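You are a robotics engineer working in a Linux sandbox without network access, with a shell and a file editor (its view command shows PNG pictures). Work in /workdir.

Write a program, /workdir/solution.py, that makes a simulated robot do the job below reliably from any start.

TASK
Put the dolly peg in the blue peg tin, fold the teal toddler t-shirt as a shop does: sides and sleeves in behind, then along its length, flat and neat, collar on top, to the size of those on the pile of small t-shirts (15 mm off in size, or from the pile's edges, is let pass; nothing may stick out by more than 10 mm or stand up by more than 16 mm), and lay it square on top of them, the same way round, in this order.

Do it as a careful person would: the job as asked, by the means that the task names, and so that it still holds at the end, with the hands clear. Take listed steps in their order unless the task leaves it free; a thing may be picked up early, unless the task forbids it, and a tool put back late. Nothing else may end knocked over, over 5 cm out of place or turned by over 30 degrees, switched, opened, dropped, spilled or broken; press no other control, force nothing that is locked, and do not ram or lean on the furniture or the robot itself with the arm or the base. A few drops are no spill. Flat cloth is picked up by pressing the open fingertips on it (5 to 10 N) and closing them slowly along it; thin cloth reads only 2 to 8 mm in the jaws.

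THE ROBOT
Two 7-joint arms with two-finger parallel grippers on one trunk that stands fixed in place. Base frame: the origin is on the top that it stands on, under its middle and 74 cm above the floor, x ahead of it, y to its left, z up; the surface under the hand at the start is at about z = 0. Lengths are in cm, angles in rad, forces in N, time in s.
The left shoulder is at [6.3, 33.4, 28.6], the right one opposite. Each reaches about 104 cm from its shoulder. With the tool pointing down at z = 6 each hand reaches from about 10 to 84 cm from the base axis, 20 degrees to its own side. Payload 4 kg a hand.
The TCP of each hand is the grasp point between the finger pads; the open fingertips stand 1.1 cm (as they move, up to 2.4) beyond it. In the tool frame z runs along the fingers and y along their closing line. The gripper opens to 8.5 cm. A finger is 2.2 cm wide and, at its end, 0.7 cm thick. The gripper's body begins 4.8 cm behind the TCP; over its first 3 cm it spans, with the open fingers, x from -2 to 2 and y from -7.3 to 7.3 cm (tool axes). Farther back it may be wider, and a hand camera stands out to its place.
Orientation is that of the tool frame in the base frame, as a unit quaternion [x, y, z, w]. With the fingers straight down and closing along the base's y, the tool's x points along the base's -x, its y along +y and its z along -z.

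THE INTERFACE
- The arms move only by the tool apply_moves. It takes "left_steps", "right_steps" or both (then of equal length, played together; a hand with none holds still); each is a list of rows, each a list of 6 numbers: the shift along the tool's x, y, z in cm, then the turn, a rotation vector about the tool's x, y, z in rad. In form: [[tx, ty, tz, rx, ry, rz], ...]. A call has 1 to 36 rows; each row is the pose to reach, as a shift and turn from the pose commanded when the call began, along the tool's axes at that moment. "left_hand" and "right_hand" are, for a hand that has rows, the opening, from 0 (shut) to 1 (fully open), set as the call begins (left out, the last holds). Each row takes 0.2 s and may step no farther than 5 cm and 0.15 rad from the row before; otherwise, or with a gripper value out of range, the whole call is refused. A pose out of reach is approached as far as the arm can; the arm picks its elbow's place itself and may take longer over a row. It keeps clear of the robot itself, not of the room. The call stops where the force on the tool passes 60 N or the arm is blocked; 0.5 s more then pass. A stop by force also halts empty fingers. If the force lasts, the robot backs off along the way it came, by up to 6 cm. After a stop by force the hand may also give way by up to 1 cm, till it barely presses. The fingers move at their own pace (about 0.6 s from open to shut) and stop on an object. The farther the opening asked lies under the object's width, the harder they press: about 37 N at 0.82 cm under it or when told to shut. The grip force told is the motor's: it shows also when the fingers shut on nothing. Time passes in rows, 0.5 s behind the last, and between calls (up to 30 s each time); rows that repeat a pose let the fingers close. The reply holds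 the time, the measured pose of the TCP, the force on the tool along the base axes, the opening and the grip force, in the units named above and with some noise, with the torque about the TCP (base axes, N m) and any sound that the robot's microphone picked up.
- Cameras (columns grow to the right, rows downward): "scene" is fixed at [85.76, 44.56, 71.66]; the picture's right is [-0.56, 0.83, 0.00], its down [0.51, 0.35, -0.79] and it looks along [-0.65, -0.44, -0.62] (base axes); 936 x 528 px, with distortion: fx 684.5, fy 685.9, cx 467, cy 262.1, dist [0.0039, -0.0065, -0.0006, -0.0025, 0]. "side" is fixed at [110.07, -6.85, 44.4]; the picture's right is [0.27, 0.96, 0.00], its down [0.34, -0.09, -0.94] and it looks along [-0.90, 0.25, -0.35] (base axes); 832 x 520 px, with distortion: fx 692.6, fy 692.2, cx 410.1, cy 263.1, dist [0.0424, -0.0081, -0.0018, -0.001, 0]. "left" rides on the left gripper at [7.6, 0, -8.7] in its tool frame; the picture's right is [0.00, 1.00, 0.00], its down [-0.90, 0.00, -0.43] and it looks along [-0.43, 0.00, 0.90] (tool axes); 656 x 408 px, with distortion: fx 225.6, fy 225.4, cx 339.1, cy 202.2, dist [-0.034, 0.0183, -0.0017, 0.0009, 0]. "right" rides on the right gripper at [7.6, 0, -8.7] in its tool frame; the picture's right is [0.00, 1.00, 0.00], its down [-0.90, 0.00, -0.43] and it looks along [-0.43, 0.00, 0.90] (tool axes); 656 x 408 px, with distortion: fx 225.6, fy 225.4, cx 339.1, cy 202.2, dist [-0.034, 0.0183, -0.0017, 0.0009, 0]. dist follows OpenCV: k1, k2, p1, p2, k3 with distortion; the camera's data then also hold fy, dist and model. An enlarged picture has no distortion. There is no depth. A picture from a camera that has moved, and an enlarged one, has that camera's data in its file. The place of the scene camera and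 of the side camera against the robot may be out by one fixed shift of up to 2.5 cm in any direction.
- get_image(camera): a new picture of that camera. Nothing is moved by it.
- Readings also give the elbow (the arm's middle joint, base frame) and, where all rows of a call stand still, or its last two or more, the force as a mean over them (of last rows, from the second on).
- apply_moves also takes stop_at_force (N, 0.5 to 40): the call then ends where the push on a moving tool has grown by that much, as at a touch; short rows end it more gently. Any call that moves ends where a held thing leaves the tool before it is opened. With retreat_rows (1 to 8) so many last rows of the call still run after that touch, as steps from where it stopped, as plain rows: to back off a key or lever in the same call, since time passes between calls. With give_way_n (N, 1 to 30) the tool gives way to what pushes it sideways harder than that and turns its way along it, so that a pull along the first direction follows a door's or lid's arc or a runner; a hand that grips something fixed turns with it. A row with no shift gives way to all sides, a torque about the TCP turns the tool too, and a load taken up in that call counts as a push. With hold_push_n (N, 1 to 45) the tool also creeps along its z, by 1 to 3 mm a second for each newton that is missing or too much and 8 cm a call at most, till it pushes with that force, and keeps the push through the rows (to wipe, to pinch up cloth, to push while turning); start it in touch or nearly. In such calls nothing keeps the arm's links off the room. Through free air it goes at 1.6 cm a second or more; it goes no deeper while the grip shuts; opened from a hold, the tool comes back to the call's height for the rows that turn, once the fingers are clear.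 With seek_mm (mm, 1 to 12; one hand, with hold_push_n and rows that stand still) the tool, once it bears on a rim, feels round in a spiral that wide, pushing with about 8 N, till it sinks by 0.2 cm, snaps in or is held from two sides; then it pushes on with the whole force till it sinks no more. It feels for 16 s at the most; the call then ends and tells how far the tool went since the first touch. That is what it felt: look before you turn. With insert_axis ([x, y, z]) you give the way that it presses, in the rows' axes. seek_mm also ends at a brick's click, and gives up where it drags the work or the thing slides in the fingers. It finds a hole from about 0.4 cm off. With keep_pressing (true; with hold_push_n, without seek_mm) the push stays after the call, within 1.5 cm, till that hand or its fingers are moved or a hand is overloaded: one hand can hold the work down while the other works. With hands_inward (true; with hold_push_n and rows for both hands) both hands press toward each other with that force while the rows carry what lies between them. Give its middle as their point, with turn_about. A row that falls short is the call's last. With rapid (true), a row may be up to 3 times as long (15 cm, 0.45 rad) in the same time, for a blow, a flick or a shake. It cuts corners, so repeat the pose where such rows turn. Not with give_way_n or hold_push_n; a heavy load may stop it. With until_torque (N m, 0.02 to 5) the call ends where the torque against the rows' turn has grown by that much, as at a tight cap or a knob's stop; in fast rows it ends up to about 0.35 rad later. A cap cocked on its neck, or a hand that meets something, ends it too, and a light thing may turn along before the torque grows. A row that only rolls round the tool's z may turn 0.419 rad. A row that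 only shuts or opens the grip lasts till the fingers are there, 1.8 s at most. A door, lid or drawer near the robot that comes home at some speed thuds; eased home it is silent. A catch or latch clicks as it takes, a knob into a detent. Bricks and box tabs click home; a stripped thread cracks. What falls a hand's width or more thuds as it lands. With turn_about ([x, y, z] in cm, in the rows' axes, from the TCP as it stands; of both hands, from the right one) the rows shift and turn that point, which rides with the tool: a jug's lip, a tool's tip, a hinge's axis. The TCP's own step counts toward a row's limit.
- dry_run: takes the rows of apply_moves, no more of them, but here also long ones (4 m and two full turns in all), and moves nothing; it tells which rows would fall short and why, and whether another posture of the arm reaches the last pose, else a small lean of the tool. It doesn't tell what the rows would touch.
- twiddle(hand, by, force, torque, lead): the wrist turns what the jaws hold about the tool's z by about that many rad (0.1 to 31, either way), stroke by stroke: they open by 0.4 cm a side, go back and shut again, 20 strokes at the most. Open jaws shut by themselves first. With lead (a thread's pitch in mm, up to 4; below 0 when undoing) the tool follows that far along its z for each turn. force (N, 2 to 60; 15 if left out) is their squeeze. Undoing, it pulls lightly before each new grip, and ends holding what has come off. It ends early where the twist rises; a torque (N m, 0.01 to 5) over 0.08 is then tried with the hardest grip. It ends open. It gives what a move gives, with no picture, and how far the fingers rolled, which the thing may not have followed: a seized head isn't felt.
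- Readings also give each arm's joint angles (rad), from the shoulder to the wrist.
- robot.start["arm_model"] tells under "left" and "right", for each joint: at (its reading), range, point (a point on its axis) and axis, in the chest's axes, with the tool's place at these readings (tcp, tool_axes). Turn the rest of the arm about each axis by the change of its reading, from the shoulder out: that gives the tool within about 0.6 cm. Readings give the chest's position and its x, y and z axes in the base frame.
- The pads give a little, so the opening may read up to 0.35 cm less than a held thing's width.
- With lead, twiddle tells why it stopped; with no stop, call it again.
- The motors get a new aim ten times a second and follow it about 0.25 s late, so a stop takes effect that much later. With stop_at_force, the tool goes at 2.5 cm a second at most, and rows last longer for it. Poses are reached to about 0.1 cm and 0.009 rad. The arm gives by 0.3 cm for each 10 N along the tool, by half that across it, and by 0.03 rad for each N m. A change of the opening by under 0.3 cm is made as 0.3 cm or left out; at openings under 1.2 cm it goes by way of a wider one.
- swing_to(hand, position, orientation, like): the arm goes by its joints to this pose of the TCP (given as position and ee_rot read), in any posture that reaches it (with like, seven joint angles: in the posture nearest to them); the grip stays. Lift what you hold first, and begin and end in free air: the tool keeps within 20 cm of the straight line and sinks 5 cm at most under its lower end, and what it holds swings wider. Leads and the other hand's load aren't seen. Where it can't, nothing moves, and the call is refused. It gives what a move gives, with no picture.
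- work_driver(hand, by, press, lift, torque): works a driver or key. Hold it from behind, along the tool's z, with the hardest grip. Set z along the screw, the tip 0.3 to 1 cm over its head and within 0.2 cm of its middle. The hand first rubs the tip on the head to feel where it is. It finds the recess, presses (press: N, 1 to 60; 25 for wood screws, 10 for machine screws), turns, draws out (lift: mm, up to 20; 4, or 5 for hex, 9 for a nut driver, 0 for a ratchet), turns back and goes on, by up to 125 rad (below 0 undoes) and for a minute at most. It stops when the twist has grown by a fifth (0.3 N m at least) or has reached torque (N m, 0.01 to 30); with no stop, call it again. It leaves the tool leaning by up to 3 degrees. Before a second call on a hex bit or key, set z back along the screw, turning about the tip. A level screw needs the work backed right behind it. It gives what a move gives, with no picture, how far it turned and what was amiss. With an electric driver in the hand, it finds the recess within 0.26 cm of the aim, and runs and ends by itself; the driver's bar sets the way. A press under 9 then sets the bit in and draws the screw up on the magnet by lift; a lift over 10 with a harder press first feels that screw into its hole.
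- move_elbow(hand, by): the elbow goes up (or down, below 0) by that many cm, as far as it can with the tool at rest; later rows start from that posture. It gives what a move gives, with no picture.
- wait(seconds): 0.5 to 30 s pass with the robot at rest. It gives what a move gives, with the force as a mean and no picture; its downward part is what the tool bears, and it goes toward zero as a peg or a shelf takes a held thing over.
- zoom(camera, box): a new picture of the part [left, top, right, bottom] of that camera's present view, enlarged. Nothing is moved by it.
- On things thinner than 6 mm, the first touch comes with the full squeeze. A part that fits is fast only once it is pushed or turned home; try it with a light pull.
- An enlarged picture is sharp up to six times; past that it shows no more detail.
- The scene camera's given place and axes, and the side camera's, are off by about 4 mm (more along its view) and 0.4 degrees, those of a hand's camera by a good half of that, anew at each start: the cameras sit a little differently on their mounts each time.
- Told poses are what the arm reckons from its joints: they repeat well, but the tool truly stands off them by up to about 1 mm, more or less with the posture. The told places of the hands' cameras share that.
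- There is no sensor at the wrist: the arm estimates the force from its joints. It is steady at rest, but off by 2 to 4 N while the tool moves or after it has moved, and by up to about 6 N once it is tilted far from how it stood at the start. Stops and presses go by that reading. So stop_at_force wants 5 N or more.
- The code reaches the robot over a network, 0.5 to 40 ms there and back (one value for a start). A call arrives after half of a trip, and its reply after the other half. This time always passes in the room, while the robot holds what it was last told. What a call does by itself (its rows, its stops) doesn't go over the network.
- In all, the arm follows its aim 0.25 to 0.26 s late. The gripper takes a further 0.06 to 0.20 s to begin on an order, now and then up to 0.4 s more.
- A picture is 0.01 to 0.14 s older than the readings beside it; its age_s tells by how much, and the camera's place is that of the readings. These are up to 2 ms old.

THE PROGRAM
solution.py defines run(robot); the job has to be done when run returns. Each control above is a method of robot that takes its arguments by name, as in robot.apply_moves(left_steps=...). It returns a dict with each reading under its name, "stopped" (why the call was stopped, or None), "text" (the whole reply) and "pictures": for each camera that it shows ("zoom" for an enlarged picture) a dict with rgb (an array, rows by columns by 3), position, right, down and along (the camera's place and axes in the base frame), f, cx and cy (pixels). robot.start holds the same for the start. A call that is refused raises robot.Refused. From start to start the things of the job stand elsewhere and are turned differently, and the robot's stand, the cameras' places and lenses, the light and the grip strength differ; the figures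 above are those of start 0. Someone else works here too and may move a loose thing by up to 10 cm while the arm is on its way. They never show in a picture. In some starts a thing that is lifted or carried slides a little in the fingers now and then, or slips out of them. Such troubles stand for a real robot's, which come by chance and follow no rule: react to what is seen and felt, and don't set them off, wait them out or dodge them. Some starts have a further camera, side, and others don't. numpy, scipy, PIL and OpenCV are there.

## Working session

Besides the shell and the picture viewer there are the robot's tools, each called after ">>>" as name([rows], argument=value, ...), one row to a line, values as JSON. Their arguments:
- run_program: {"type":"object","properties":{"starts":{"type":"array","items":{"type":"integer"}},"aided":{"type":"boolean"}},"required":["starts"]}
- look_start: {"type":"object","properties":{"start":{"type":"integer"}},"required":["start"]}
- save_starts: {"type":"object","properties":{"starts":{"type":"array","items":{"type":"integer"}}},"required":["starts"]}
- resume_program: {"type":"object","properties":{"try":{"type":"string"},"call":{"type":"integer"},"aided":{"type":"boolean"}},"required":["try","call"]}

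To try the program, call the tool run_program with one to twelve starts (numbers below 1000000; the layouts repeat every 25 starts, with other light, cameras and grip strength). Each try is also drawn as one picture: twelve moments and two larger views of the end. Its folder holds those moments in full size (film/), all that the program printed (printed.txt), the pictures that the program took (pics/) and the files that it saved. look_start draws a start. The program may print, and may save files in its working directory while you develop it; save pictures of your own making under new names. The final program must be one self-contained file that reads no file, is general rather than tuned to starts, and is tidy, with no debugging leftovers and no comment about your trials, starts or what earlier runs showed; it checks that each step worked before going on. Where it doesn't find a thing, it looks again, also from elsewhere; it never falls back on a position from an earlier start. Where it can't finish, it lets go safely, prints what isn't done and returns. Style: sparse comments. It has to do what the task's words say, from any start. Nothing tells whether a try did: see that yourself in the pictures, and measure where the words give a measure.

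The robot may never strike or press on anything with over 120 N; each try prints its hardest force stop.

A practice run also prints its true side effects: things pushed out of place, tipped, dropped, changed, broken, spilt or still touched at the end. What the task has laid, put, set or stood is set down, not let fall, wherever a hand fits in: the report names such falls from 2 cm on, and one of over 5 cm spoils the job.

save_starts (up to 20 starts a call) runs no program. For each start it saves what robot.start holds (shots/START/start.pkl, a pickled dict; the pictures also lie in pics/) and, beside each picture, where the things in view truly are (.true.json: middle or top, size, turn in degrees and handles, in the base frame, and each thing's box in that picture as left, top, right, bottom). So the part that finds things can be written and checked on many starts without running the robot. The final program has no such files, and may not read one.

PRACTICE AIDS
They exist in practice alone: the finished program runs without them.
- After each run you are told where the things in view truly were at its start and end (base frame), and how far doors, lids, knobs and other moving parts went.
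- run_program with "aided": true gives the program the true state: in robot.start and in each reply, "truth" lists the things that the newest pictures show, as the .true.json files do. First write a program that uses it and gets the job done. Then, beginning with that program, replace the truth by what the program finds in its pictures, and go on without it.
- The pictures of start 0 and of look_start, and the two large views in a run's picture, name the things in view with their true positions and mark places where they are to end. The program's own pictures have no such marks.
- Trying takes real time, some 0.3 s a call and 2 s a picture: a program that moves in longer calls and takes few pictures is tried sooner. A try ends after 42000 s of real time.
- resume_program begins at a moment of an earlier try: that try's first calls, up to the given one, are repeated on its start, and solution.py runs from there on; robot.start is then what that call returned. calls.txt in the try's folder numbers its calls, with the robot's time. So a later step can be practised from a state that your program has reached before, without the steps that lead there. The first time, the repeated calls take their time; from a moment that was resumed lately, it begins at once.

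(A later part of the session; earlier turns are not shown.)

```bash
cd /workdir && cat src/d_plan.py
```

```text
Hold = namedtuple("Hold", "points yaws")
Route = namedtuple("Route", "poses hands index cost")
PRESS_Z, DRAG, ARCH = 0.05, 5.0, 0.55
LAY_PITCH, FOLD_PITCH = 0.25, 0.7


def path(keys):
    """Keys of poses [..., hold, 6] as paths [..., hold, key, 6]."""
    return np.stack(np.broadcast_arrays(*keys), -2)


def pinching(hold):
    return [pose(hold.points, z, hold.yaws) for z in (8, PRESS_Z)]


def leaving(keys):
    """The keys, and one more that draws the fingers out along themselves."""
    back = -4.5 * pointing(keys[-1])
    return keys + [keys[-1] + pose(back, back[..., 2], 0)]


def lifting(hold, starts, way, depth, rises=0.0):
    """Keys that lift the cloth till it hangs free and bring the held points over the starts, each higher by its rise."""
    middles = [p.mean(-2, keepdims=True) for p in (hold.points, starts)]
    before, after = hold.points - middles[0], starts - middles[1]
    if starts.shape[-2] == 2:
        turn = wrap(heading(after) - heading(before))[..., :1]
    else:
        turn = wrap(heading(way) - hold.yaws)
    keys, top = pinching(hold), depth + 7
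    for t, spread, z in ((0, 0.3, 0.4 * top), (0, 1, top - 3), (0.25, 1, top), (0.5, 1, top), (0.75, 1, top), (1, 1, top - 5)):
        reach = norm(before) + (norm(after) - norm(before)) * spread
        place = middles[0] + (middles[1] - middles[0]) * t + along(heading(before) + turn * t) * reach[..., None]
        keys.append(pose(place, z + rises * spread, hold.yaws + turn * t))
    return keys


def laying(hold, ends, way, depth, pitch=0.0):
    """Keys that lift the cloth and lay it down along way, drawing it straight, with the fingers trailing by pitch."""
    ahead = dot(ends - ends.mean(-2, keepdims=True), way)
    keys = lifting(hold, ends - way * (depth + DRAG + 2 + ahead[..., None]), way, depth, ahead)
    yaws, lean = keys[-1][..., 3], -way * pitch
    low = pose(ends - way * 4, 3.3, yaws, lean)
    return keys + [keys[-1] + (low - keys[-1]) * t for t in (0.25, 0.5, 0.7, 0.85, 1)] + [pose(ends, 0.9, yaws, lean)]


def folding(keys, ends, end_z):
    """The keys, and more that take the held points over in an arch to the ends."""
    start = keys[-1]
    shift = ends - start[..., :2]
    end = pose(ends, end_z, start[..., 3], -unit(shift) * FOLD_PITCH)
    rise = pose((0, 0), 0.8 + ARCH * norm(shift) / 2, 0)
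    return keys + [start + (end - start) * (1 - math.cos(a)) / 2 + rise * math.sin(a) for a in np.arange(1, 7) * math.pi / 6]


def stacking(hold, ends, way, depth, floor):
    """Keys that lift a packet by one end and lay it down along way on a floor."""
    keys = lifting(hold, ends - way * (depth + DRAG), way, depth + floor - 3)
    end, bulge = pose(ends, floor + 1.5, keys[-1][..., 3]), pose(way * 2, 2, 0)
    return keys + [keys[-1] + (end - keys[-1]) * t + bulge * math.sin(t * math.pi) for t in (0.25, 0.5, 0.75, 1)]


def gaps(balls, radii, others, other_radii):
    """How far each ball is from the nearest of the others."""
    squares = sum((balls[..., None, k] - others[..., None, :, k]) ** 2 for k in range(3))
    return (np.sqrt(squares) - other_radii).min(-1) - radii


class Planner:
    """Finds routes that keep the arms in reach and clear of everything. A route's poses run by key and hand."""

    BODY = np.array([(0, 0, 3)] + [(-0.7 - 0.37 * (z - 10), 0, z) for z in range(10, 71, 6)], np.float32)
    BODY_RADII = np.array([7.0] + [5.3] * 11, np.float32)
    HOME = np.array([36.0, 0.0])
    # The ways to bend a pair of poses: any at all, or each hand's yaw and its lean with and across that, and a shift of both.
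    ANY_BEND = np.eye(12).reshape(12, 2, 6) * (5, 5, 5, 0.3, 0.3, 0.3)
    CLOTH_BEND = np.concatenate([ANY_BEND[[3, 4, 5, 9, 10, 11]], ANY_BEND[:2] + ANY_BEND[6:8]])
    PINCH_STIFFNESS = (3.0, 0.6, 12.0) * 2 + (1e5,) * 2
    LAY_STIFFNESS = (0.5, 0.15, 0.15) * 2 + (1e5,) * 2
    HANG_STIFFNESS = (0.1, 0.03, 0.03) * 2 + (1e5,) * 2
    CARRY_STIFFNESS = (0.05, 0.02, 0.02) * 2 + (0.05,) * 2

    def __init__(self, arms, room):
        self.arms, self.room, self.chance = [arms[s] for s in SIDES], room, np.random.default_rng(0)
        self.tried = []  # DEV
        parks = [np.array([46.0, 51.0 * SIGN[s]]) for s in SIDES]
        self.parked = np.array([pose(p, 26, arm.inward(p)) for p, arm in zip(parks, self.arms)])

    def spare(self, poses):
        """How far the pairs of poses keep from each of their limits; the first is that the arms don't cross."""
        radii, hand = Arm.RADII, Arm.HAND_BALLS
        balls = [np.asfortranarray(arm.balls(poses[:, i]), np.float32) for i, arm in enumerate(self.arms)]
        between, middle = poses[:, 0, :2] - poses[:, 1, :2], poses[..., :2].mean(1)
        ahead = unit(sum(unit(middle - arm.base) for arm in self.arms) + (0.3, 0))
        spare = [3 * (dot(between, left_of(ahead)) + 0.4 * norm(between))[:, None]]
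        for i, (arm, own) in enumerate(zip(self.arms, balls)):
            q = poses[:, i]
            elbow, wrist, reach = arm.joints(q)
            elbow_out = dot(elbow[:, :2] - arm.base, unit(wrist[:, :2] - arm.base))
            spare += [gaps(own[:, 5:], radii[5:], balls[1 - i], radii) - 1.3,
                      gaps(own[:, 7:], radii[7:], self.BODY, self.BODY_RADII) - 1.5,
                      gaps(own[:, hand], radii[hand], own[:, :6], radii[:6]) - 3.5,
                      self.room.headroom(own[:, hand]) - radii[hand],
                      np.c_[2 * reach - 1, 0.1 * (elbow_out - 4), (2.8 - np.abs(arm.twist(q))) * 20, (1.3 - norm(q[:, 4:])) * 20]]
        return np.concatenate(spare, 1, dtype=np.float32)

    def faults(self, poses):
        """By how much the pairs of poses miss their limits, rounded off where they just meet them."""
        flat = poses.reshape(-1, 2, 6)
        spare = np.concatenate([self.spare(np.asfortranarray(flat[i:i + 1000])) for i in range(0, len(flat), 1000)])
        return np.ascontiguousarray((np.sqrt(spare ** 2 + 0.2) - spare) / 2).reshape(poses.shape[:-2] + (-1,))

    def bend(self, poses, ways, stiffness, free=1.0, rough=False):
        """The routes [route, key, hand, 6] bent to meet their limits, their costs, and their worst faults."""
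        ahead, count = along(poses[..., 3]), len(ways)
        nudges, u = 0.01 * np.eye(count + 1, count, -1)[:, None, None], np.zeros(poses.shape[:2] + (count,))

        def bent(u):
            d = np.tensordot(u, ways, 1) * free
            return poses + np.concatenate([d[..., :4], d[..., 4:5] * ahead + d[..., 5:] * left_of(ahead)], -1)

        rounds, smooth = (4, 0.0) if rough else (14, 0.15)
        for _ in range(rounds):
            faults = self.faults(bent(u + nudges))
            slopes = np.moveaxis(faults[1:] - faults[0], 0, -2) * 100
            kinks = -np.diff(u, 2, axis=1, prepend=u[:, :1], append=u[:, -1:])
            pull = slopes @ faults[0, ..., None] + (stiffness * u + smooth * kinks)[..., None]
            step = np.linalg.solve(slopes @ slopes.swapaxes(-1, -2) + np.eye(count) * (stiffness + 0.5)[..., None], pull)[..., 0]
            u -= step / np.maximum(1, norm(step) / 1.5)[..., None]
        poses = bent(u)
        faults = self.faults(poses)
        if not rough:
            faults = np.concatenate([faults, self.faults((poses[:, 1:] + poses[:, :-1]) / 2) / 2], 1)
        costs = (faults ** 2).sum((1, 2)) + (stiffness * u ** 2).sum((1, 2)) + smooth * (np.diff(u, axis=1) ** 2).sum((1, 2))
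        return poses, costs, faults.max((1, 2))

    def choices(self, paths):
        """Each way to give the paths [path, hold, key, 6] to the hands, and those hands; a hand without one is parked."""
        count, found = paths.shape[1], []
        for hands, flips in itertools.product(itertools.permutations(range(2), count), itertools.product((0, math.pi), repeat=count)):
            poses = np.tile(self.parked, (len(paths), paths.shape[2], 1, 1))
            for q, hand, flip in zip(paths.swapaxes(0, 1), hands, flips):
                twist = self.arms[hand].twist(q) - flip
                turns = np.round((twist.max(-1) + twist.min(-1)) / (4 * math.pi))[..., None]
                poses[..., hand, :] = q + pose((0, 0), 0, flip + 2 * math.pi * turns)
            found.append((poses, hands))
        return map(np.array, zip(*found))

    def attempts(self, keys, picks, rough):
        """Bends the likeliest choices for each path through the keys. Results run by pick, then by path."""
        kept = np.arange(len(keys))[1::2] if rough else np.arange(len(keys))
        paths = path(keys)[..., kept, :]
        poses, hands = self.choices(paths.reshape((-1,) + paths.shape[-3:]))
        faults = self.faults(poses)
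        order = np.argsort((faults.max(-1) + 2 * faults[..., 0]).sum(-1), 0)[:picks]
        poses, hands = np.concatenate(poses[order, np.arange(order.shape[1])]), hands[order.ravel()]
        free = (hands[..., None] == np.arange(2)).any(1)[:, None, :, None]
        z = np.where(free, poses[..., 2:3], 99).min(2)
        kinds = [kept[:, None] == 1, z < 6, z > np.maximum(20, z.max(1, keepdims=True) - 4)]
        stiffness = np.select(kinds, [self.PINCH_STIFFNESS, self.LAY_STIFFNESS, self.CARRY_STIFFNESS], self.HANG_STIFFNESS)
        count = 8 if z.max() > 20 else 6
        return hands, *self.bend(poses, self.CLOTH_BEND[:count], stiffness[..., :count], free, rough)

    def strain(self, keys):
        """A quick guess at the cost of each path through the keys, of which the second is the pinch."""
        _, _, costs, worst = self.attempts(keys, 2, True)
        return (costs + 8 * np.maximum(0, worst - 0.4)).reshape((2,) + path(keys).shape[:-3]).min(0)

    def routes(self, keys, costs=0.0):
        """Safe routes along any of the paths through the keys, the cheapest first."""
        costs = np.broadcast_to(costs, path(keys).shape[:-3]).ravel()
        hands, poses, bends, worst = self.attempts(keys, 3 if len(costs) > 6 else 8, False)
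        index = np.arange(len(hands)) % len(costs)
        costs = costs[index] + bends
        self.tried += [(self.faults(q), q) for q in poses[np.argsort(worst)[:3]]]  # DEV
        return [Route(poses[i], tuple(hands[i].tolist()), index[i], costs[i]) for i in np.argsort(costs) if worst[i] < 1]

    def rigid_routes(self, keys, costs):
        """Like routes, for a load that allows no bending."""
        paths = path(keys)
        poses, hands = self.choices(paths.reshape((-1,) + paths.shape[-3:]))
        faults = self.faults(poses)
        costs = np.broadcast_to(costs, paths.shape[:-3]).ravel() + (faults ** 2).sum((2, 3))
        safe = np.argwhere(faults.max((2, 3)) < 0.8)
        return sorted((Route(poses[c, i], tuple(hands[c].tolist()), i, costs[c, i]) for c, i in safe), key=lambda route: route.cost)

    def flights(self, start, goal):
        """Safe routes through the air that go round each arm's own base, with the hands well apart."""
        paces = np.array([(1, 1), (0.5, 2.5), (2.5, 0.5)])[:, None]
        t = ((1 - np.cos(np.linspace(0, math.pi, 17)[1:-1, None])) / 2) ** paces
        bases = np.array([arm.base for arm in self.arms])
        out, back = start[:, :2] - bases, goal[:, :2] - bases
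        poses = start + (goal - start) * t[..., None]
        radius = norm(out) + (norm(back) - norm(out)) * t
        places = bases + along(heading(out) + (heading(back) - heading(out)) * t) * radius[..., None]
        between = places - places[..., ::-1, :]
        poses[..., :2] = places + unit(between) * np.maximum(0, 12 - norm(between) / 2)[..., None]
        poses[..., 2] = np.maximum(poses[..., 2], 12)
        poses, costs, worst = self.bend(poses, self.ANY_BEND, np.full(t.shape[:2] + (12,), 0.07))
        return [np.concatenate([poses[i], [goal]]) for i in np.argsort(costs + (0, 1, 1)) if worst[i] < 1]

    def placements(self, outlines, judge):
        """The best frames for a piece of work, and their costs. Each outline's weight tells how much it needs the top under it."""
        lattice = Grid((0, 0), 60, 0.3).all_places().reshape(-1, 2)
        parts = [np.vstack([dense(o, 2.5), lattice[SHEET.sample(SHEET.filled(o), lattice, 0) > 0.5]]) for o, _ in outlines]
        points, (snags, falls) = np.vstack(parts), self.room.hazards()
        weights = np.concatenate([np.full(len(part), weight) for part, (_, weight) in zip(parts, outlines)])

        def frames(spots):
            return Frame(spots[:, None, :2], spots[:, 2:])

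        def ground(spots):
            places = frames(spots).place(points)
            return (TABLE.sample(snags, places, 0).sum(-1) + TABLE.sample(falls, places, 10) @ weights
                    + (norm(np.average(places, 1, weights) - self.HOME) / 12) ** 2)

        centres, spots = Grid(self.HOME, np.array([36, 54]), 1 / 3).all_places().reshape(-1, 2), []
        for angle in np.arange(24) * math.pi / 12:
            turned = np.c_[centres + self.chance.uniform(-1.5, 1.5, 2), np.full(len(centres), angle)]
            spots.append(turned[np.argsort(ground(turned))[np.arange(12) * np.arange(6, 18) // 6]])
        spots = np.vstack(spots)
        costs = ground(spots) + judge(frames(spots))
        for parents, spread in ((20, 2.0), (15, 1.5), (10, 1.0), (5, 0.6)):
            near = np.repeat(spots[np.argsort(costs)[:parents]], 60 // parents, 0)
            near += self.chance.normal(0, spread, near.shape) * (1, 1, 0.06)
            spots, costs = np.vstack([spots, near]), np.r_[costs, ground(near) + judge(frames(near))]
        best = []
        for i in np.argsort(costs):
            if len(best) < 12 and all(norm((spots[i] - spots[j]) * (1, 1, 20)) > 0.5 * len(best) for j in best):
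                best.append(i)
        return frames(spots[best]), costs[best]
```

```bash
cd /workdir && cat src/e_work.py src/f_peg.py
```

```text
Shot = namedtuple("Shot", "camera picture")
STATIONS = np.array([(38.0, 26.0), (38.0, -26.0), (46.0, 0.0)])
JAWS, PAT_JAWS, LEAN_RISE = 3.0, 4.0, 0.55


def by_side(poses, hands=(0, 1)):
    return {SIDES[i]: poses[:, i] for i in hands}


class Worker:
    """Looks about, and takes the hands where they are wanted."""

    def __init__(self, robot):
        self.bot = Bot(robot)
        self.room = Room([np.zeros(2)] + [arm.base for arm in self.bot.arm.values()])
        self.planner = Planner(self.bot.arm, self.room)
        self.colours, self.eyes = {}, SIDES

    def view(self, shot, grid, z):
        return View(shot.picture, grid, z, self.colours[shot.camera])

    def closeup(self, shot, centre, radius, z, draped=False):
        picture, grid = self.bot.zoom(shot.camera, shot.picture, centre, radius), Grid(centre, radius + 1, 8)
        return self.view(Shot(shot.camera, picture), grid, z + draped * self.room.ground(grid.all_places()))

    def survey(self):
        """Finds which hand cameras see well, and maps the top with them."""
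        self.swing([self.bot.arm[s].eye_pose(over) for s, over in zip(SIDES, STATIONS)])
        shots, washed = [Shot(s, self.bot.picture(s)) for s in SIDES], {}
        for s, picture in shots:
            self.colours[s], washed[s] = table_colour(picture)
        self.eyes = [s for s in SIDES if washed[s] <= max(0.3, min(washed.values()))]
        shots = [shot if shot.camera in self.eyes else self.look(over) for shot, over in zip(shots, STATIONS)]
        shots.append(self.look(STATIONS[2]))
        self.room.learn([self.view(shot, TABLE, 1.5) for shot in shots[::-1]])
        return shots[::-1]

    def look(self, over, distance=58):
        """A picture from above a place, or from as near to that as a camera gets."""
        eyes = sorted(self.eyes, key=lambda s: abs(norm(over - self.bot.arm[s].base) - 44))
        for aside, s in itertools.product((0, 6, 12, 20), eyes):
            goal = self.planner.parked.copy()
            goal[SIDES.index(s)] = self.bot.arm[s].eye_pose(over + aside * unit(STATIONS[2] - over), distance)
            if self.planner.faults(goal).max() < 2 and self.fly(goal, {s: OPEN}):
                return Shot(s, self.bot.picture(s))
        raise Trouble("no camera can be brought over the work")

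    def locate(self, name, finder):
        """The tin or the pile, measured from straight above, and the view of it."""
        places = [thing.frame.centre for thing in [getattr(self.room, name)] if thing] + list(STATIONS)
        for _ in range(6):
            if not places:
                break
            over = places.pop(0)
            shot = self.look(over, 48)
            rough = finder(self.view(shot, TABLE, 3.2), self.room.on_top)
            if rough and norm(rough.frame.centre - over) > 7:
                places.insert(0, rough.frame.centre)
            elif rough:
                view = self.closeup(shot, rough.frame.centre, 17, 3.2)
                if thing := finder(view, self.room.on_top):
                    self.room.follow(view, 0)
                    return thing, view
        raise Trouble(f"the {name} is not found")

    def swing(self, goal):
        waiting = dict(zip(SIDES, goal))
        for s in SIDES * 2:
            if s in waiting and self.bot.swing(s, waiting[s]):
                del waiting[s]
        return not waiting

    def hop(self, goal, grip):
        self.bot.resync()
        flights = map(by_side, self.planner.flights(np.array([self.bot.cmd[s] for s in SIDES]), goal))
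        paths = next(filter(self.bot.can, flights), None)
        return paths is not None and self.bot.go(paths, grip=grip)

    def fly(self, goal, grip=None):
        """Takes both hands through the air, by way of their parking places if need be."""
        return self.hop(goal, grip) or self.swing(self.planner.parked) and self.hop(goal, grip)

    def approach(self, routes, opening):
        """Brings the hands over the start of the first route that the arms can follow."""
        barred, tries = [], Counter()
        for route in routes:
            if tries[route.hands] > 4 or any(np.abs(route.poses[0] - start).max() < 0.15 for start in barred):
                continue
            tries[route.hands] += 1
            for s, park in zip(SIDES, self.planner.parked):
                if self.bot.contorted(s) and self.bot.cmd[s][2] > 15:
                    self.bot.swing(s, park)
            paths = by_side(route.poses[1:], route.hands)
            if not self.fly(route.poses[0], dict.fromkeys(paths, opening)):
                barred.append(route.poses[0])
            elif self.bot.can(paths):
                return route
        return None

    def pinch(self, poses, opening):
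        """Presses the fingertips on the cloth and closes them. A hand that misses tries again, wider and firmer."""
        empty = list(poses)
        for wider, deeper in ((0, 0), (1.2, 0.15)):
            if not self.bot.go({s: [raised(poses[s], 2)] for s in empty}, grip=dict.fromkeys(empty, opening + wider)):
                return False
            self.bot.go({s: [raised(poses[s], LEAN_RISE * norm(poses[s][4:]) - deeper)] for s in empty}, step=0.8)
            self.bot.grip(dict.fromkeys(empty, 0))
            log('        widths', [self.bot.width(s) for s in poses], [self.bot.last[s + '_ft_force'][2] for s in poses])  # DEV
            empty = [s for s in poses if not self.holding([s])]
            if not empty:
                break
        return not empty

    def holding(self, sides):
        return all(0.1 < self.bot.width(s) < 2 for s in sides)

    def carry(self, paths):
        """Follows the paths with the cloth. After a slip, what is still held is laid down all the same."""
        if self.bot.go(paths):
            return self.holding(paths)
        key = np.sum([norm(p[:, :3] - self.bot.cmd[s][:3]) for s, p in paths.items()], 0).argmin()
        if not self.bot.go({s: p[key:] for s, p in paths.items()}):
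            self.lower(paths)
        return False

    def lower(self, sides):
        drop = min(self.bot.cmd[s][2] for s in sides) - 6
        if drop > 0:
            self.bot.go({s: [raised(self.bot.cmd[s], -drop)] for s in sides}, stop_at_force=15)

    def let_go(self, sides, opening=3.0, away=None):
        self.bot.grip(dict.fromkeys(sides, opening))
        self.bot.go({s: [away[s] if away else raised(self.bot.cmd[s], 9)] for s in sides}, step=3)

    def handle(self, routes, opening):
        """Takes the cloth along one of the routes. Gives that route, or None, and whether the cloth came along."""
        route = self.approach(routes, opening)
        if not route:
            return None, False
        paths = by_side(route.poses, route.hands)
        done = self.pinch({s: p[1] for s, p in paths.items()}, opening) and self.carry({s: p[2:-1] for s, p in paths.items()})
        self.let_go(paths, away=done and {s: p[-1] for s, p in paths.items()})
        return route, done

    def pat(self, places, way, floor):
        """Presses the cloth down at each place with two fingertips that are spread along way."""
        keys = [pose([p], floor + z, heading(left_of(way))) for p in places for z in (5.5, 0.9, 5.5)]
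        route = self.approach(self.planner.routes(keys), PAT_JAWS)
        if route:
            (side, poses), = by_side(route.poses, route.hands).items()
            poses[1::3, 2] += norm(poses[1::3, 4:])
            if not self.bot.go({side: np.repeat(poses, np.tile([1, 2, 1], len(places)), 0)[1:]}, step=3):
                self.let_go([side])
        return route is not None

    def heights(self, centre, radius, levels):
        """A height map from three pictures taken a little apart."""
        side, picture = self.look(centre, 46)
        pictures, home = [self.bot.zoom(side, picture, centre, radius + 3)], self.bot.cmd[side]
        for turn in (-1.0, 1.0):
            back = along(self.bot.arm[side].inward(centre) + turn) * 8
            if not any(self.bot.can({side: [q]}) and self.bot.go({side: [q]}) for q in (home + pose(k * back, 0, 0) for k in (1, -1))):
                raise Trouble("the height of the t-shirt cannot be measured")
            pictures.append(self.bot.zoom(side, self.bot.picture(side), centre, radius + 3))
        grid = Grid(centre, radius, 10)
        return grid, relief(pictures, grid, levels)

    def give_up(self):
        """Sets down whatever is held, and draws the hands back."""
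        for s in SIDES:
            if self.bot.width(s) < 2:
                self.lower([s])
            if self.bot.cmd[s][2] < 10:
                self.let_go([s])
        self.swing(self.planner.parked)


class PegWork:
    """Puts the peg in the tin."""

    SURE, HOVER, GRASP_Z = 0.24, 13.0, 0.3

    def __init__(self, worker):
        self.worker, self.bot, self.room = worker, worker.bot, worker.room

    def run(self, shots):
        for _ in range(5):
            self.worker.locate("tin", find_tin)
            peg = self.seek(shots)
            if peg and self.move(peg) and self.in_tin():
                return
            shots = self.worker.survey()
            if self.in_tin():
                return
        raise Trouble("the peg could not be put in the tin")

    def seek(self, shots):
        """Tries the likeliest places in the wide views from close by."""
        grid = Grid((40, 0), np.array([36, 58]), 4)
        places = grid.all_places()
        within = TABLE.sample(np.minimum(self.room.inside, self.room.to_low), places, -9) > 0.5
        views = [self.worker.view(shot, grid, 1.0) for shot in shots]
        for _ in range(4):
            guess = max((find_peg(view, within) for view in views), key=lambda found: found[1])[0].centre
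            peg, contrast = find_peg(self.worker.closeup(self.worker.look(guess, 45), guess, 15, 1.0), True)
            if contrast > self.SURE:
                return peg
            within &= norm(places - guess) > 8
        return None

    def routes(self, peg):
        """From a place along the peg to the tin, with the peg along the tin's length."""
        tin, paths, costs = self.room.tin.frame, [], []
        for offset, half in itertools.product((0.5, -1.5, 2.5), (0, math.pi)):
            start, yaw = peg.place([0, offset]), peg.angle + wrap(tin.angle + half - peg.angle)
            end = tin.centre + along(yaw) * offset
            keys = [pose(start, z, peg.angle) for z in (self.HOVER, self.GRASP_Z, self.HOVER)]
            keys += [pose((start + end) / 2, 18, (peg.angle + yaw) / 2), pose(end, 18, yaw), pose(end, 5, yaw)]
            paths.append(keys)
            costs.append(0.3 * abs(offset) + 0.3 * abs(yaw - peg.angle) + max(0, 4.5 - TABLE.sample(self.room.to_low, [start], 99)[0]))
        routes = self.worker.planner.routes(list(np.swapaxes(paths, 0, 1)[:, :, None]), costs)
        return sorted(routes, key=lambda route: route.cost + 3 * (SIDES[route.hands[0]] not in self.worker.eyes))

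    def sight(self, side, centre, z):
        return self.worker.view(Shot(side, self.bot.picture(side)), Grid(centre, 18, 8), z)

    def move(self, peg):
        for _ in range(4):
            route = self.worker.approach(self.routes(peg), 3.4)
            if not route:
                return False
            (side, poses), = by_side(route.poses, route.hands).items()
            if side not in self.worker.eyes:
                break
            before, (peg, contrast) = peg, find_peg(self.sight(side, peg.centre, 1.0), True)
            if contrast < self.SURE:
                return False
            poses[:3, :2] += peg.centre - before.centre
            if norm(peg.centre - before.centre) < 1.2 and abs(wrap(peg.angle - before.angle)) < 0.2:
                break
        if self.bot.go({side: [raised(poses[1], 5)]}):
            self.bot.go({side: [raised(poses[1], norm(poses[1, 4:]))]}, step=1.5)
            self.bot.grip({side: 0.9})
        carried = self.held(side) and self.bot.go({side: poses[2:5]}) and self.held(side)
        if carried:
            self.set_down(side, poses[5])
        else:
            self.worker.lower([side])
        self.worker.let_go([side], 2.6)
        return carried

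    def held(self, side):
        return 1.0 < self.bot.width(side) < 2

    def set_down(self, side, target):
        """Follows the tin if it has been moved, and lowers the peg till it touches the floor."""
        for _ in range(3):
            old = self.room.tin.frame
            self.room.follow(self.sight(side, old.centre, 3.3), 1.5)
            new = self.room.tin.frame
            if new is old:
                break
            target = pose(target[:2] + new.centre - old.centre, 5, target[3] + wrap(2 * (new.angle - old.angle)) / 2, target[4:])
            self.bot.go({side: [raised(target, 13)]})
        if self.bot.go({side: [target, raised(target, -2.5)]}, step=2.5):
            self.bot.go({side: [raised(target, -4.8)]}, step=0.5, stop_at_force=6)

    def in_tin(self):
        tin, view = self.worker.locate("tin", find_tin)
        inner = view.grid.filled(tin.frame.place(rectangle(tin.size - 1.5)))
        return view.grid.area(view.grid.opened(inner & (view.v < 0.25) & (view.light > 0.4), 0.15)) > 4


class TinWork:
    """Sets the tin aside if it stands where the shirt is to be spread, and puts it back."""

    GRIP_Z, CLEARANCE, ELBOW_ROOM = 1.9, 0.7, 33.0

    def __init__(self, peg):
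        self.peg, self.worker, self.bot, self.room = peg, peg.worker, peg.bot, peg.room
        self.home, self.size = self.room.tin
        self.outline, self.aside = dense(rectangle(self.size), 2.5), False

    def set_aside(self):
        def crowding(frames):
            near = self.ELBOW_ROOM - norm(frames.place(self.outline) - middle)
            return np.mean(np.maximum(0, near) ** 2 + 0.4 * np.maximum(0, near + 14), -1)

        room, places = self.room, TABLE.all_places()
        roomy = np.min([room.inside + 2, room.to_posts - 2, room.to_pile + 2, room.to_others], 0) - 0.3 * norm(places - Planner.HOME)
        middle = places.reshape(-1, 2)[roomy.argmax()]
        log('        tin crowding', fm(middle), fm(crowding(room.tin.frame))) if not self.aside else 0  # DEV
        if self.aside or crowding(room.tin.frame) < 60:
            return False
        self.aside = True
        self.bring(self.worker.planner.chance.uniform((0, -65, -1.2), (72, 65, 1.2), (40000, 3)), crowding, 1.8)
        return True

    def put_back(self):
        def miss(frames):
            return 10 * np.mean(norm(frames.place(self.outline) - self.home.place(self.outline)) ** 2, -1)

        for spread in (1, 8, 1, 16, 1, 24, 1) * self.aside:
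            spots = self.worker.planner.chance.normal((*self.home.centre, 0), (spread, spread, 0.1 * spread ** 0.5), (200, 3))
            self.aside = miss(self.bring(spots, miss, -1.0)) > 100
            if not self.aside:
                break
        if self.aside:
            raise Trouble("the tin could not be put back")

    def bring(self, spots, judge, margin):
        """Takes the tin to the best of the spots (x, y, turn from home) while that is worth it; gives where it then is."""
        for tries_left in range(4, -1, -1):
            if not self.peg.in_tin():
                self.peg.run(self.worker.survey())
            centre, angle = self.room.tin.frame
            start = Frame(centre, self.home.angle + wrap(2 * (angle - self.home.angle)) / 2)
            routes = self.routes(start, spots, judge, margin) if tries_left and judge(start) > 15 else []
            log('        tin', fm(judge(start)), len(routes), routes and (routes[0].hands, fm(routes[0].cost), fm(routes[0].poses[-1, routes[0].hands[0]], 2), fm(routes[0].poses[2:, routes[0].hands[0], 2].max())))  # DEV
            if not routes or judge(start) < routes[0].cost + 10:
                return start
            self.move(routes)

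    def surroundings(self):
        """The room without the tin, and with the shirt as one of its low things."""
        room, shirt = copy.copy(self.room), find_shirt(self.worker.view(self.worker.look(STATIONS[2]), TABLE, 3.0))
        room.to_low = room.to_pile
        if shirt is not None:
            room.to_low = np.minimum(room.to_pile, -TABLE.depth(shirt))
            room.LOW = 9.5 if (room.to_pile[shirt] < -4).any() else 6.3
        return room

    def routes(self, start, spots, judge, margin):
        """Straight to a spot, held by the middle of a wall, and barely lifted unless something lies in the way."""
        def least(field):
            return TABLE.sample(field, frames.place(self.outline), -9).min(-1)

        room, t = self.surroundings(), np.linspace(0, 1, 9)[:, None, None]
        frames = Frame(spots[:, None, :2], self.home.angle + spots[:, 2:])
        free = least(np.min([room.inside, room.to_posts - 1, room.to_low - 1, room.to_others - 2], 0)) > margin
        goals = Frame(frames.centre[free], frames.angle[free])
        frames = Frame(start.centre + (goals.centre - start.centre) * t[..., None], start.angle + (goals.angle - start.angle) * t)
        lifts = self.CLEARANCE + room.LOW * ndimage.maximum_filter1d(least(room.to_low) < 0.7, 3, 0)
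        unsafe = (least(np.minimum(room.to_posts, room.to_others)) < margin + 1.3) | (least(room.inside) < -3)
        costs = judge(goals) + 0.1 * norm(goals.centre - start.centre)[:, 0] + 10 * lifts.max(0) + 1000 * unsafe.any(0)
        best = np.argsort(costs + self.worker.planner.chance.uniform(0, 30, len(costs)))[:200]
        frames, lifts, costs = Frame(frames.centre[:, best], frames.angle[:, best]), lifts[:, best], costs[best]
        walls, leans = np.array(list(itertools.product(range(4), (0, 0.3, -0.3, 0.55, -0.55)))).T
        yaws = frames.angle + walls * math.pi / 2
        points = frames.place(along(walls * math.pi / 2) * (self.size / 2 - 0.3))
        held = pose(points, self.GRIP_Z + LEAN_RISE * np.abs(leans), yaws, along(yaws) * leans[:, None])[..., None, :]
        keys = [raised(held[0], 10), held[0], *(held + pose((0, 0), lifts[..., None, None], 0)), raised(held[-1], self.CLEARANCE)]
        routes = Planner(self.bot.arm, room).rigid_routes(keys, costs[:, None] + 10 * leans ** 2 + walls % 2) if len(best) else []
        return [route for route in routes if route.cost < 1000]

    def move(self, routes):
        route = self.worker.approach(routes[:200], 4.0)
        if route:
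            (side, poses), = by_side(route.poses, route.hands).items()
            if self.bot.go({side: [raised(poses[1], 3)]}) and self.bot.go({side: [poses[1]]}, step=0.8, stop_at_force=12):
                self.bot.grip({side: 0})
                show(self.bot, 'tin gripped')  # DEV
                if self.bot.width(side) < 2 and self.bot.go({side: poses[2:]}, step=3):
                    self.bot.go({side: [raised(poses[-1], -self.CLEARANCE - 0.2)]}, step=0.4, stop_at_force=8)
                show(self.bot, f"tin down {tru(self.bot).get('blue peg tin')}")  # DEV
            self.worker.let_go([side], 2.4)
```

```bash
cd /workdir && cat src/a_core.py
```

```text
"""Puts the peg in its tin, spreads and folds the t-shirt, and lays it on the pile. Lengths are in cm."""
import contextlib
import copy
import functools
import itertools
import math
from collections import Counter, namedtuple

import cv2
import numpy as np
from scipy import ndimage, optimize
from scipy.spatial.transform import Rotation as Rot

SIDES = ("left", "right")
OTHER = {"left": "right", "right": "left"}
SIGN = {"left": 1, "right": -1}
UP = np.array([0.0, 0.0, 1.0])
OPEN = 8.5
TIP = 2.4
CAMERA_AT = np.array([7.6, 0.0, -8.7 - TIP])
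UPPER, FORE, HAND, SHOULDER_Z = 42.1, 31.4, 31.0 + TIP, 28.6


class Trouble(Exception):
    """The job can't go on."""


def xy(p):
    return np.array(p[:2], float)


def at(p, z):
    return np.array([p[0], p[1], z], float)


def norm(v):
    return np.linalg.norm(v, axis=-1)


def unit(v):
    return np.asarray(v, float) / (norm(v)[..., None] + 1e-12)


def dot(a, b):
    return (np.asarray(a) * b).sum(-1)


def wrap(a):
    return (a + math.pi) % (2 * math.pi) - math.pi


def heading(v):
    return np.arctan2(v[..., 1], v[..., 0])


def along(a):
    return np.stack([np.cos(a), np.sin(a)], -1)


def left_of(v):
    return np.stack([-v[..., 1], v[..., 0]], -1)


class Frame(namedtuple("Frame", "centre angle")):
    """A frame on the table. Its points are (across, along): to the right of its heading, and with it."""

    def way(self, v):
        v, ahead = np.asarray(v, float), along(self.angle)
        return v[..., 1:] * ahead - v[..., :1] * left_of(ahead)

    def place(self, p):
        return self.centre + self.way(p)

    def local(self, p):
        d, ahead = np.asarray(p) - self.centre, along(self.angle)
        return np.stack([-dot(d, left_of(ahead)), dot(d, ahead)], -1)


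def pose(p, z, yaw, lean=(0.0, 0.0)):
    """A hand's pose: its fingertips' place, the way its camera faces (not wrapped), and the fingers' lean from straight down."""
    p, lean = np.asarray(p, float), np.asarray(lean, float)
    return np.stack(np.broadcast_arrays(p[..., 0], p[..., 1], z, yaw, lean[..., 0], lean[..., 1]), -1)


def rotation(q):
    return Rot.from_rotvec([q[5], -q[4], 0]) * Rot.from_euler("z", q[3]) * Rot.from_quat([0, 1, 0, 0])


def pointing(q):
    tilt = norm(q[..., 4:])[..., None]
    return np.concatenate([q[..., 4:] * np.sinc(tilt / math.pi), -np.cos(tilt)], -1)


def tcp(q):
    return q[:3] - TIP * pointing(q)


def raised(q, by):
    return q + [0, 0, by, 0, 0, 0]


class Arm:
    """A rough model of an arm with its elbow up, good for ranking plans."""

    RADII = np.array([5.0, 5.5, 7.0] + [5.2] * 4 + [4.8] * 3 + [4.6] * 4 + [3.0, 3.0, 1.6, 1.6, 2.8], np.float32)
    HAND_BALLS = slice(10, None)

    def __init__(self, base):
        self.base, self.shoulder = base, at(base, SHOULDER_Z)

    def inward(self, p):
        """The yaw that has the wrist in the middle of its range."""
        return heading(p[..., :2] - self.base) + math.pi

    def joints(self, q):
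        """Elbow and wrist, and how far the arm is from each end of its reach."""
        way = pointing(q)
        wrist = q[..., :3] - HAND * way
        span = norm(wrist - self.shoulder)
        ahead = unit(wrist - self.shoulder)
        cos = np.clip((UPPER ** 2 + span ** 2 - FORE ** 2) / (2 * UPPER * span), -1, 1)[..., None]
        elbow = self.shoulder + UPPER * (cos * ahead + np.sqrt(1 - cos ** 2) * unit(UP - ahead * ahead[..., 2:]))
        bend = np.arccos(np.clip(dot(unit(wrist - elbow), way), -1, 1))
        out = norm(wrist[..., :2] - self.base)
        return elbow, wrist, np.stack([span - 25.5, 70.5 - span, (1.92 - bend) * 30, out - 14], -1)

    def twist(self, q):
        return self.inward(self.joints(q)[1]) - q[..., 3]

    def balls(self, q):
        elbow, wrist, _ = self.joints(q)
        way, tip = pointing(q), q[..., :3]
        side = np.concatenate([-along(q[..., 3]), 0 * tip[..., :1]], -1)
        side = unit(side - way * dot(side, way)[..., None])
        jaw = np.cross(way, side)
        points = [0 * tip + at(self.base, z) for z in (8, 18, SHOULDER_Z)]
        points += [self.shoulder + (elbow - self.shoulder) * t for t in (0.25, 0.5, 0.75, 1)]
        points += [elbow + (wrist - elbow) * t for t in (0.33, 0.67, 1)]
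        points += [tip - way * d for d in (28, 23, 18, 13)]
        points += [tip - way * d + jaw * aside for d, aside in ((8, 2.8), (8, -2.8), (2.5, 1.5), (2.5, -1.5))]
        points += [tip - way * 12 + side * 7.6]
        return np.stack(points, -2)

    def eye_pose(self, over, distance=58):
        """The pose that has the camera look at a place from as nearly above as it can, past the fingers."""
        out, tries = unit(over - self.base), []
        for tilt in sorted(np.arange(-10, 17) * 0.05, key=abs):
            q = pose(over - out * distance * math.sin(tilt), distance * math.cos(tilt), self.inward(over), out * (tilt + 0.17))
            q[:3] -= rotation(q).apply(CAMERA_AT)
            tries.append(q)
        return max(tries, key=lambda q: min(*self.joints(q)[2], 1.5))


class Bot:
    """The robot, moved by poses of its fingertips."""

    def __init__(self, robot):
        self.robot, self.last = robot, robot.start
        start = robot.start if "arm_model" in robot.start else dev_model()  # DEV
        self.arm = {s: Arm(xy(start["arm_model"][s]["point"][0]) + xy(start["chest position"])) for s in SIDES}
        self.cmd = {s: self.measured(s) for s in SIDES}

    def measured(self, s):
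        turn = Rot.from_quat(self.last[s + "_ee_rot"])
        way = turn.apply(UP)
        tip = self.last[s + "_position"] + TIP * way
        lean = unit(way[:2]) * math.acos(np.clip(-way[2], -1, 1))
        yaw = heading((Rot.from_rotvec([-lean[1], lean[0], 0]) * turn).apply([-1, 0, 0]))
        joints = self.last[s + "_joint angles"]
        near = self.arm[s].inward(tip - HAND * way) - SIGN[s] * (joints[6] + joints[4] * math.cos(joints[5]))
        return pose(tip, tip[2], near + wrap(yaw - near), lean)

    def resync(self):
        """In free air: takes up where the hands are, if that isn't where they were sent."""
        for s in SIDES:
            miss = self.measured(s) - self.cmd[s]
            if norm(miss[:3]) > 0.6 or norm(miss[3:]) > 0.035:
                self.cmd[s] = self.measured(s)

    def contorted(self, s):
        return abs(self.last[s + "_joint angles"][2]) > 1.2

    def width(self, s):
        return self.last[s + "_width"]

    def rows(self, paths):
        args = {}
        for s, path in paths.items():
            back, turns = rotation(self.cmd[s]).inv(), [np.zeros(3)]
            for q in path:
                turn = (back * rotation(q)).as_rotvec()
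                turns.append(min((turn, turn - 2 * math.pi * unit(turn)), key=lambda t: norm(t - turns[-1])))
            shifts = back.apply([tcp(q) - tcp(self.cmd[s]) for q in path])
            args[s + "_steps"] = np.c_[shifts, turns[1:]].round(4).tolist()
        return args

    def steps(self, paths, step, turn):
        """The paths from where the hands are now, cut into rows no longer than step and turn."""
        paths = {s: np.vstack([self.cmd[s], path]) for s, path in paths.items()}
        gaps = np.array([np.diff(path, axis=0) for path in paths.values()])
        need = np.maximum(norm(gaps[..., :3]) / step, (np.abs(gaps[..., 3]) + norm(gaps[..., 4:])) / turn).max(0)
        counts = np.maximum(1, np.ceil(need)).astype(int)
        return {s: np.vstack([np.linspace(a, b, n + 1)[1:] for a, b, n in zip(path, path[1:], counts)])
                for s, path in paths.items()}

    def go(self, paths, step=4.6, grip=None, **options):
        """Moves the hands in step through their poses; True if they got to the end, or nearly."""
        paths = self.steps(paths, step, 0.145)
        hands = {s + "_hand": min(1.0, width / OPEN) for s, width in (grip or {}).items()}
        turns = max(np.ptp(np.r_[self.cmd[s][3], path[:, 3]]) for s, path in paths.items())
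        count, total = 36 if turns < 2.7 else 18, max(map(len, paths.values()))
        for i in range(0, total, count):
            part = {s: path[i:i + count] for s, path in paths.items()}
            self.last = self.robot.apply_moves(**self.rows(part), **hands, **options)
            if self.last["stopped"] or "out of reach" in self.last["text"]:
                self.cmd.update({s: self.measured(s) for s in paths})
                miss = max(norm(self.cmd[s][:3] - path[-1, :3]) for s, path in part.items())
                log('   short', fm(miss), self.last['text'][:200].replace('\n', ' / ')) if not self.last["stopped"] else 0  # DEV
                if self.last["stopped"] or i + count >= total or miss > 4:
                    return not self.last["stopped"] and miss < 1.5
                return self.go({s: path[i + count:] for s, path in paths.items()}, step, **options)
            self.cmd.update({s: path[-1] for s, path in part.items()})
        return True

    def can(self, paths):
        rows = self.rows(self.steps(paths, 25, 1.5))
        self.verdict = self.robot.dry_run(**{name: steps[:36] for name, steps in rows.items()})["text"]  # DEV
        return "fall short" not in self.verdict

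    def grip(self, widths):
        return self.go({s: [self.cmd[s]] for s in widths}, grip=widths)

    def swing(self, s, q):
        arm = self.arm[s]
        like = [-SIGN[s] * float(heading(xy(q) - arm.base)), 0.3, 0.0, 1.3, 0.0, 1.4, SIGN[s] * float(arm.twist(q))]
        try:
            self.last = self.robot.swing_to(hand=s, position=tcp(q).tolist(), orientation=rotation(q).as_quat().tolist(), like=like)
        except self.robot.Refused:
            return False
        self.cmd[s] = self.measured(s)
        return not self.last["stopped"]

    def picture(self, camera):
        return self.robot.get_image(camera=camera)["pictures"][camera]

    def zoom(self, camera, picture, centre, radius):
        ring = centre + radius * along(np.arange(12) * math.pi / 6)
        uv = np.nan_to_num(project(picture, np.c_[ring, np.zeros(12)]))
        size = np.array(picture["rgb"].shape[1::-1])
        low = np.clip(uv.min(0), 0, size - 40)
        box = np.r_[low, np.clip(uv.max(0), low + 40, size)]
        return self.robot.zoom(camera=camera, box=box.astype(int).tolist())["pictures"]["zoom"]


def project(picture, points):
    d = np.asarray(points, float) - picture["position"]
    z = d @ picture["along"]
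    z = np.where(z < 1, np.nan, z)
    x, y = d @ picture["right"] / z, d @ picture["down"] / z
    k = picture.get("dist")
    if k is not None:
        r2 = x * x + y * y
        g = np.where(r2 < 4, 1 + k[0] * r2 + k[1] * r2 ** 2 + k[4] * r2 ** 3, np.nan)
        x, y = x * g + 2 * k[2] * x * y + k[3] * (r2 + 2 * x * x), y * g + k[2] * (r2 + 2 * y * y) + 2 * k[3] * x * y
    return np.stack([picture["cx"] + picture["f"] * x, picture["cy"] + picture.get("fy", picture["f"]) * y], -1)
```

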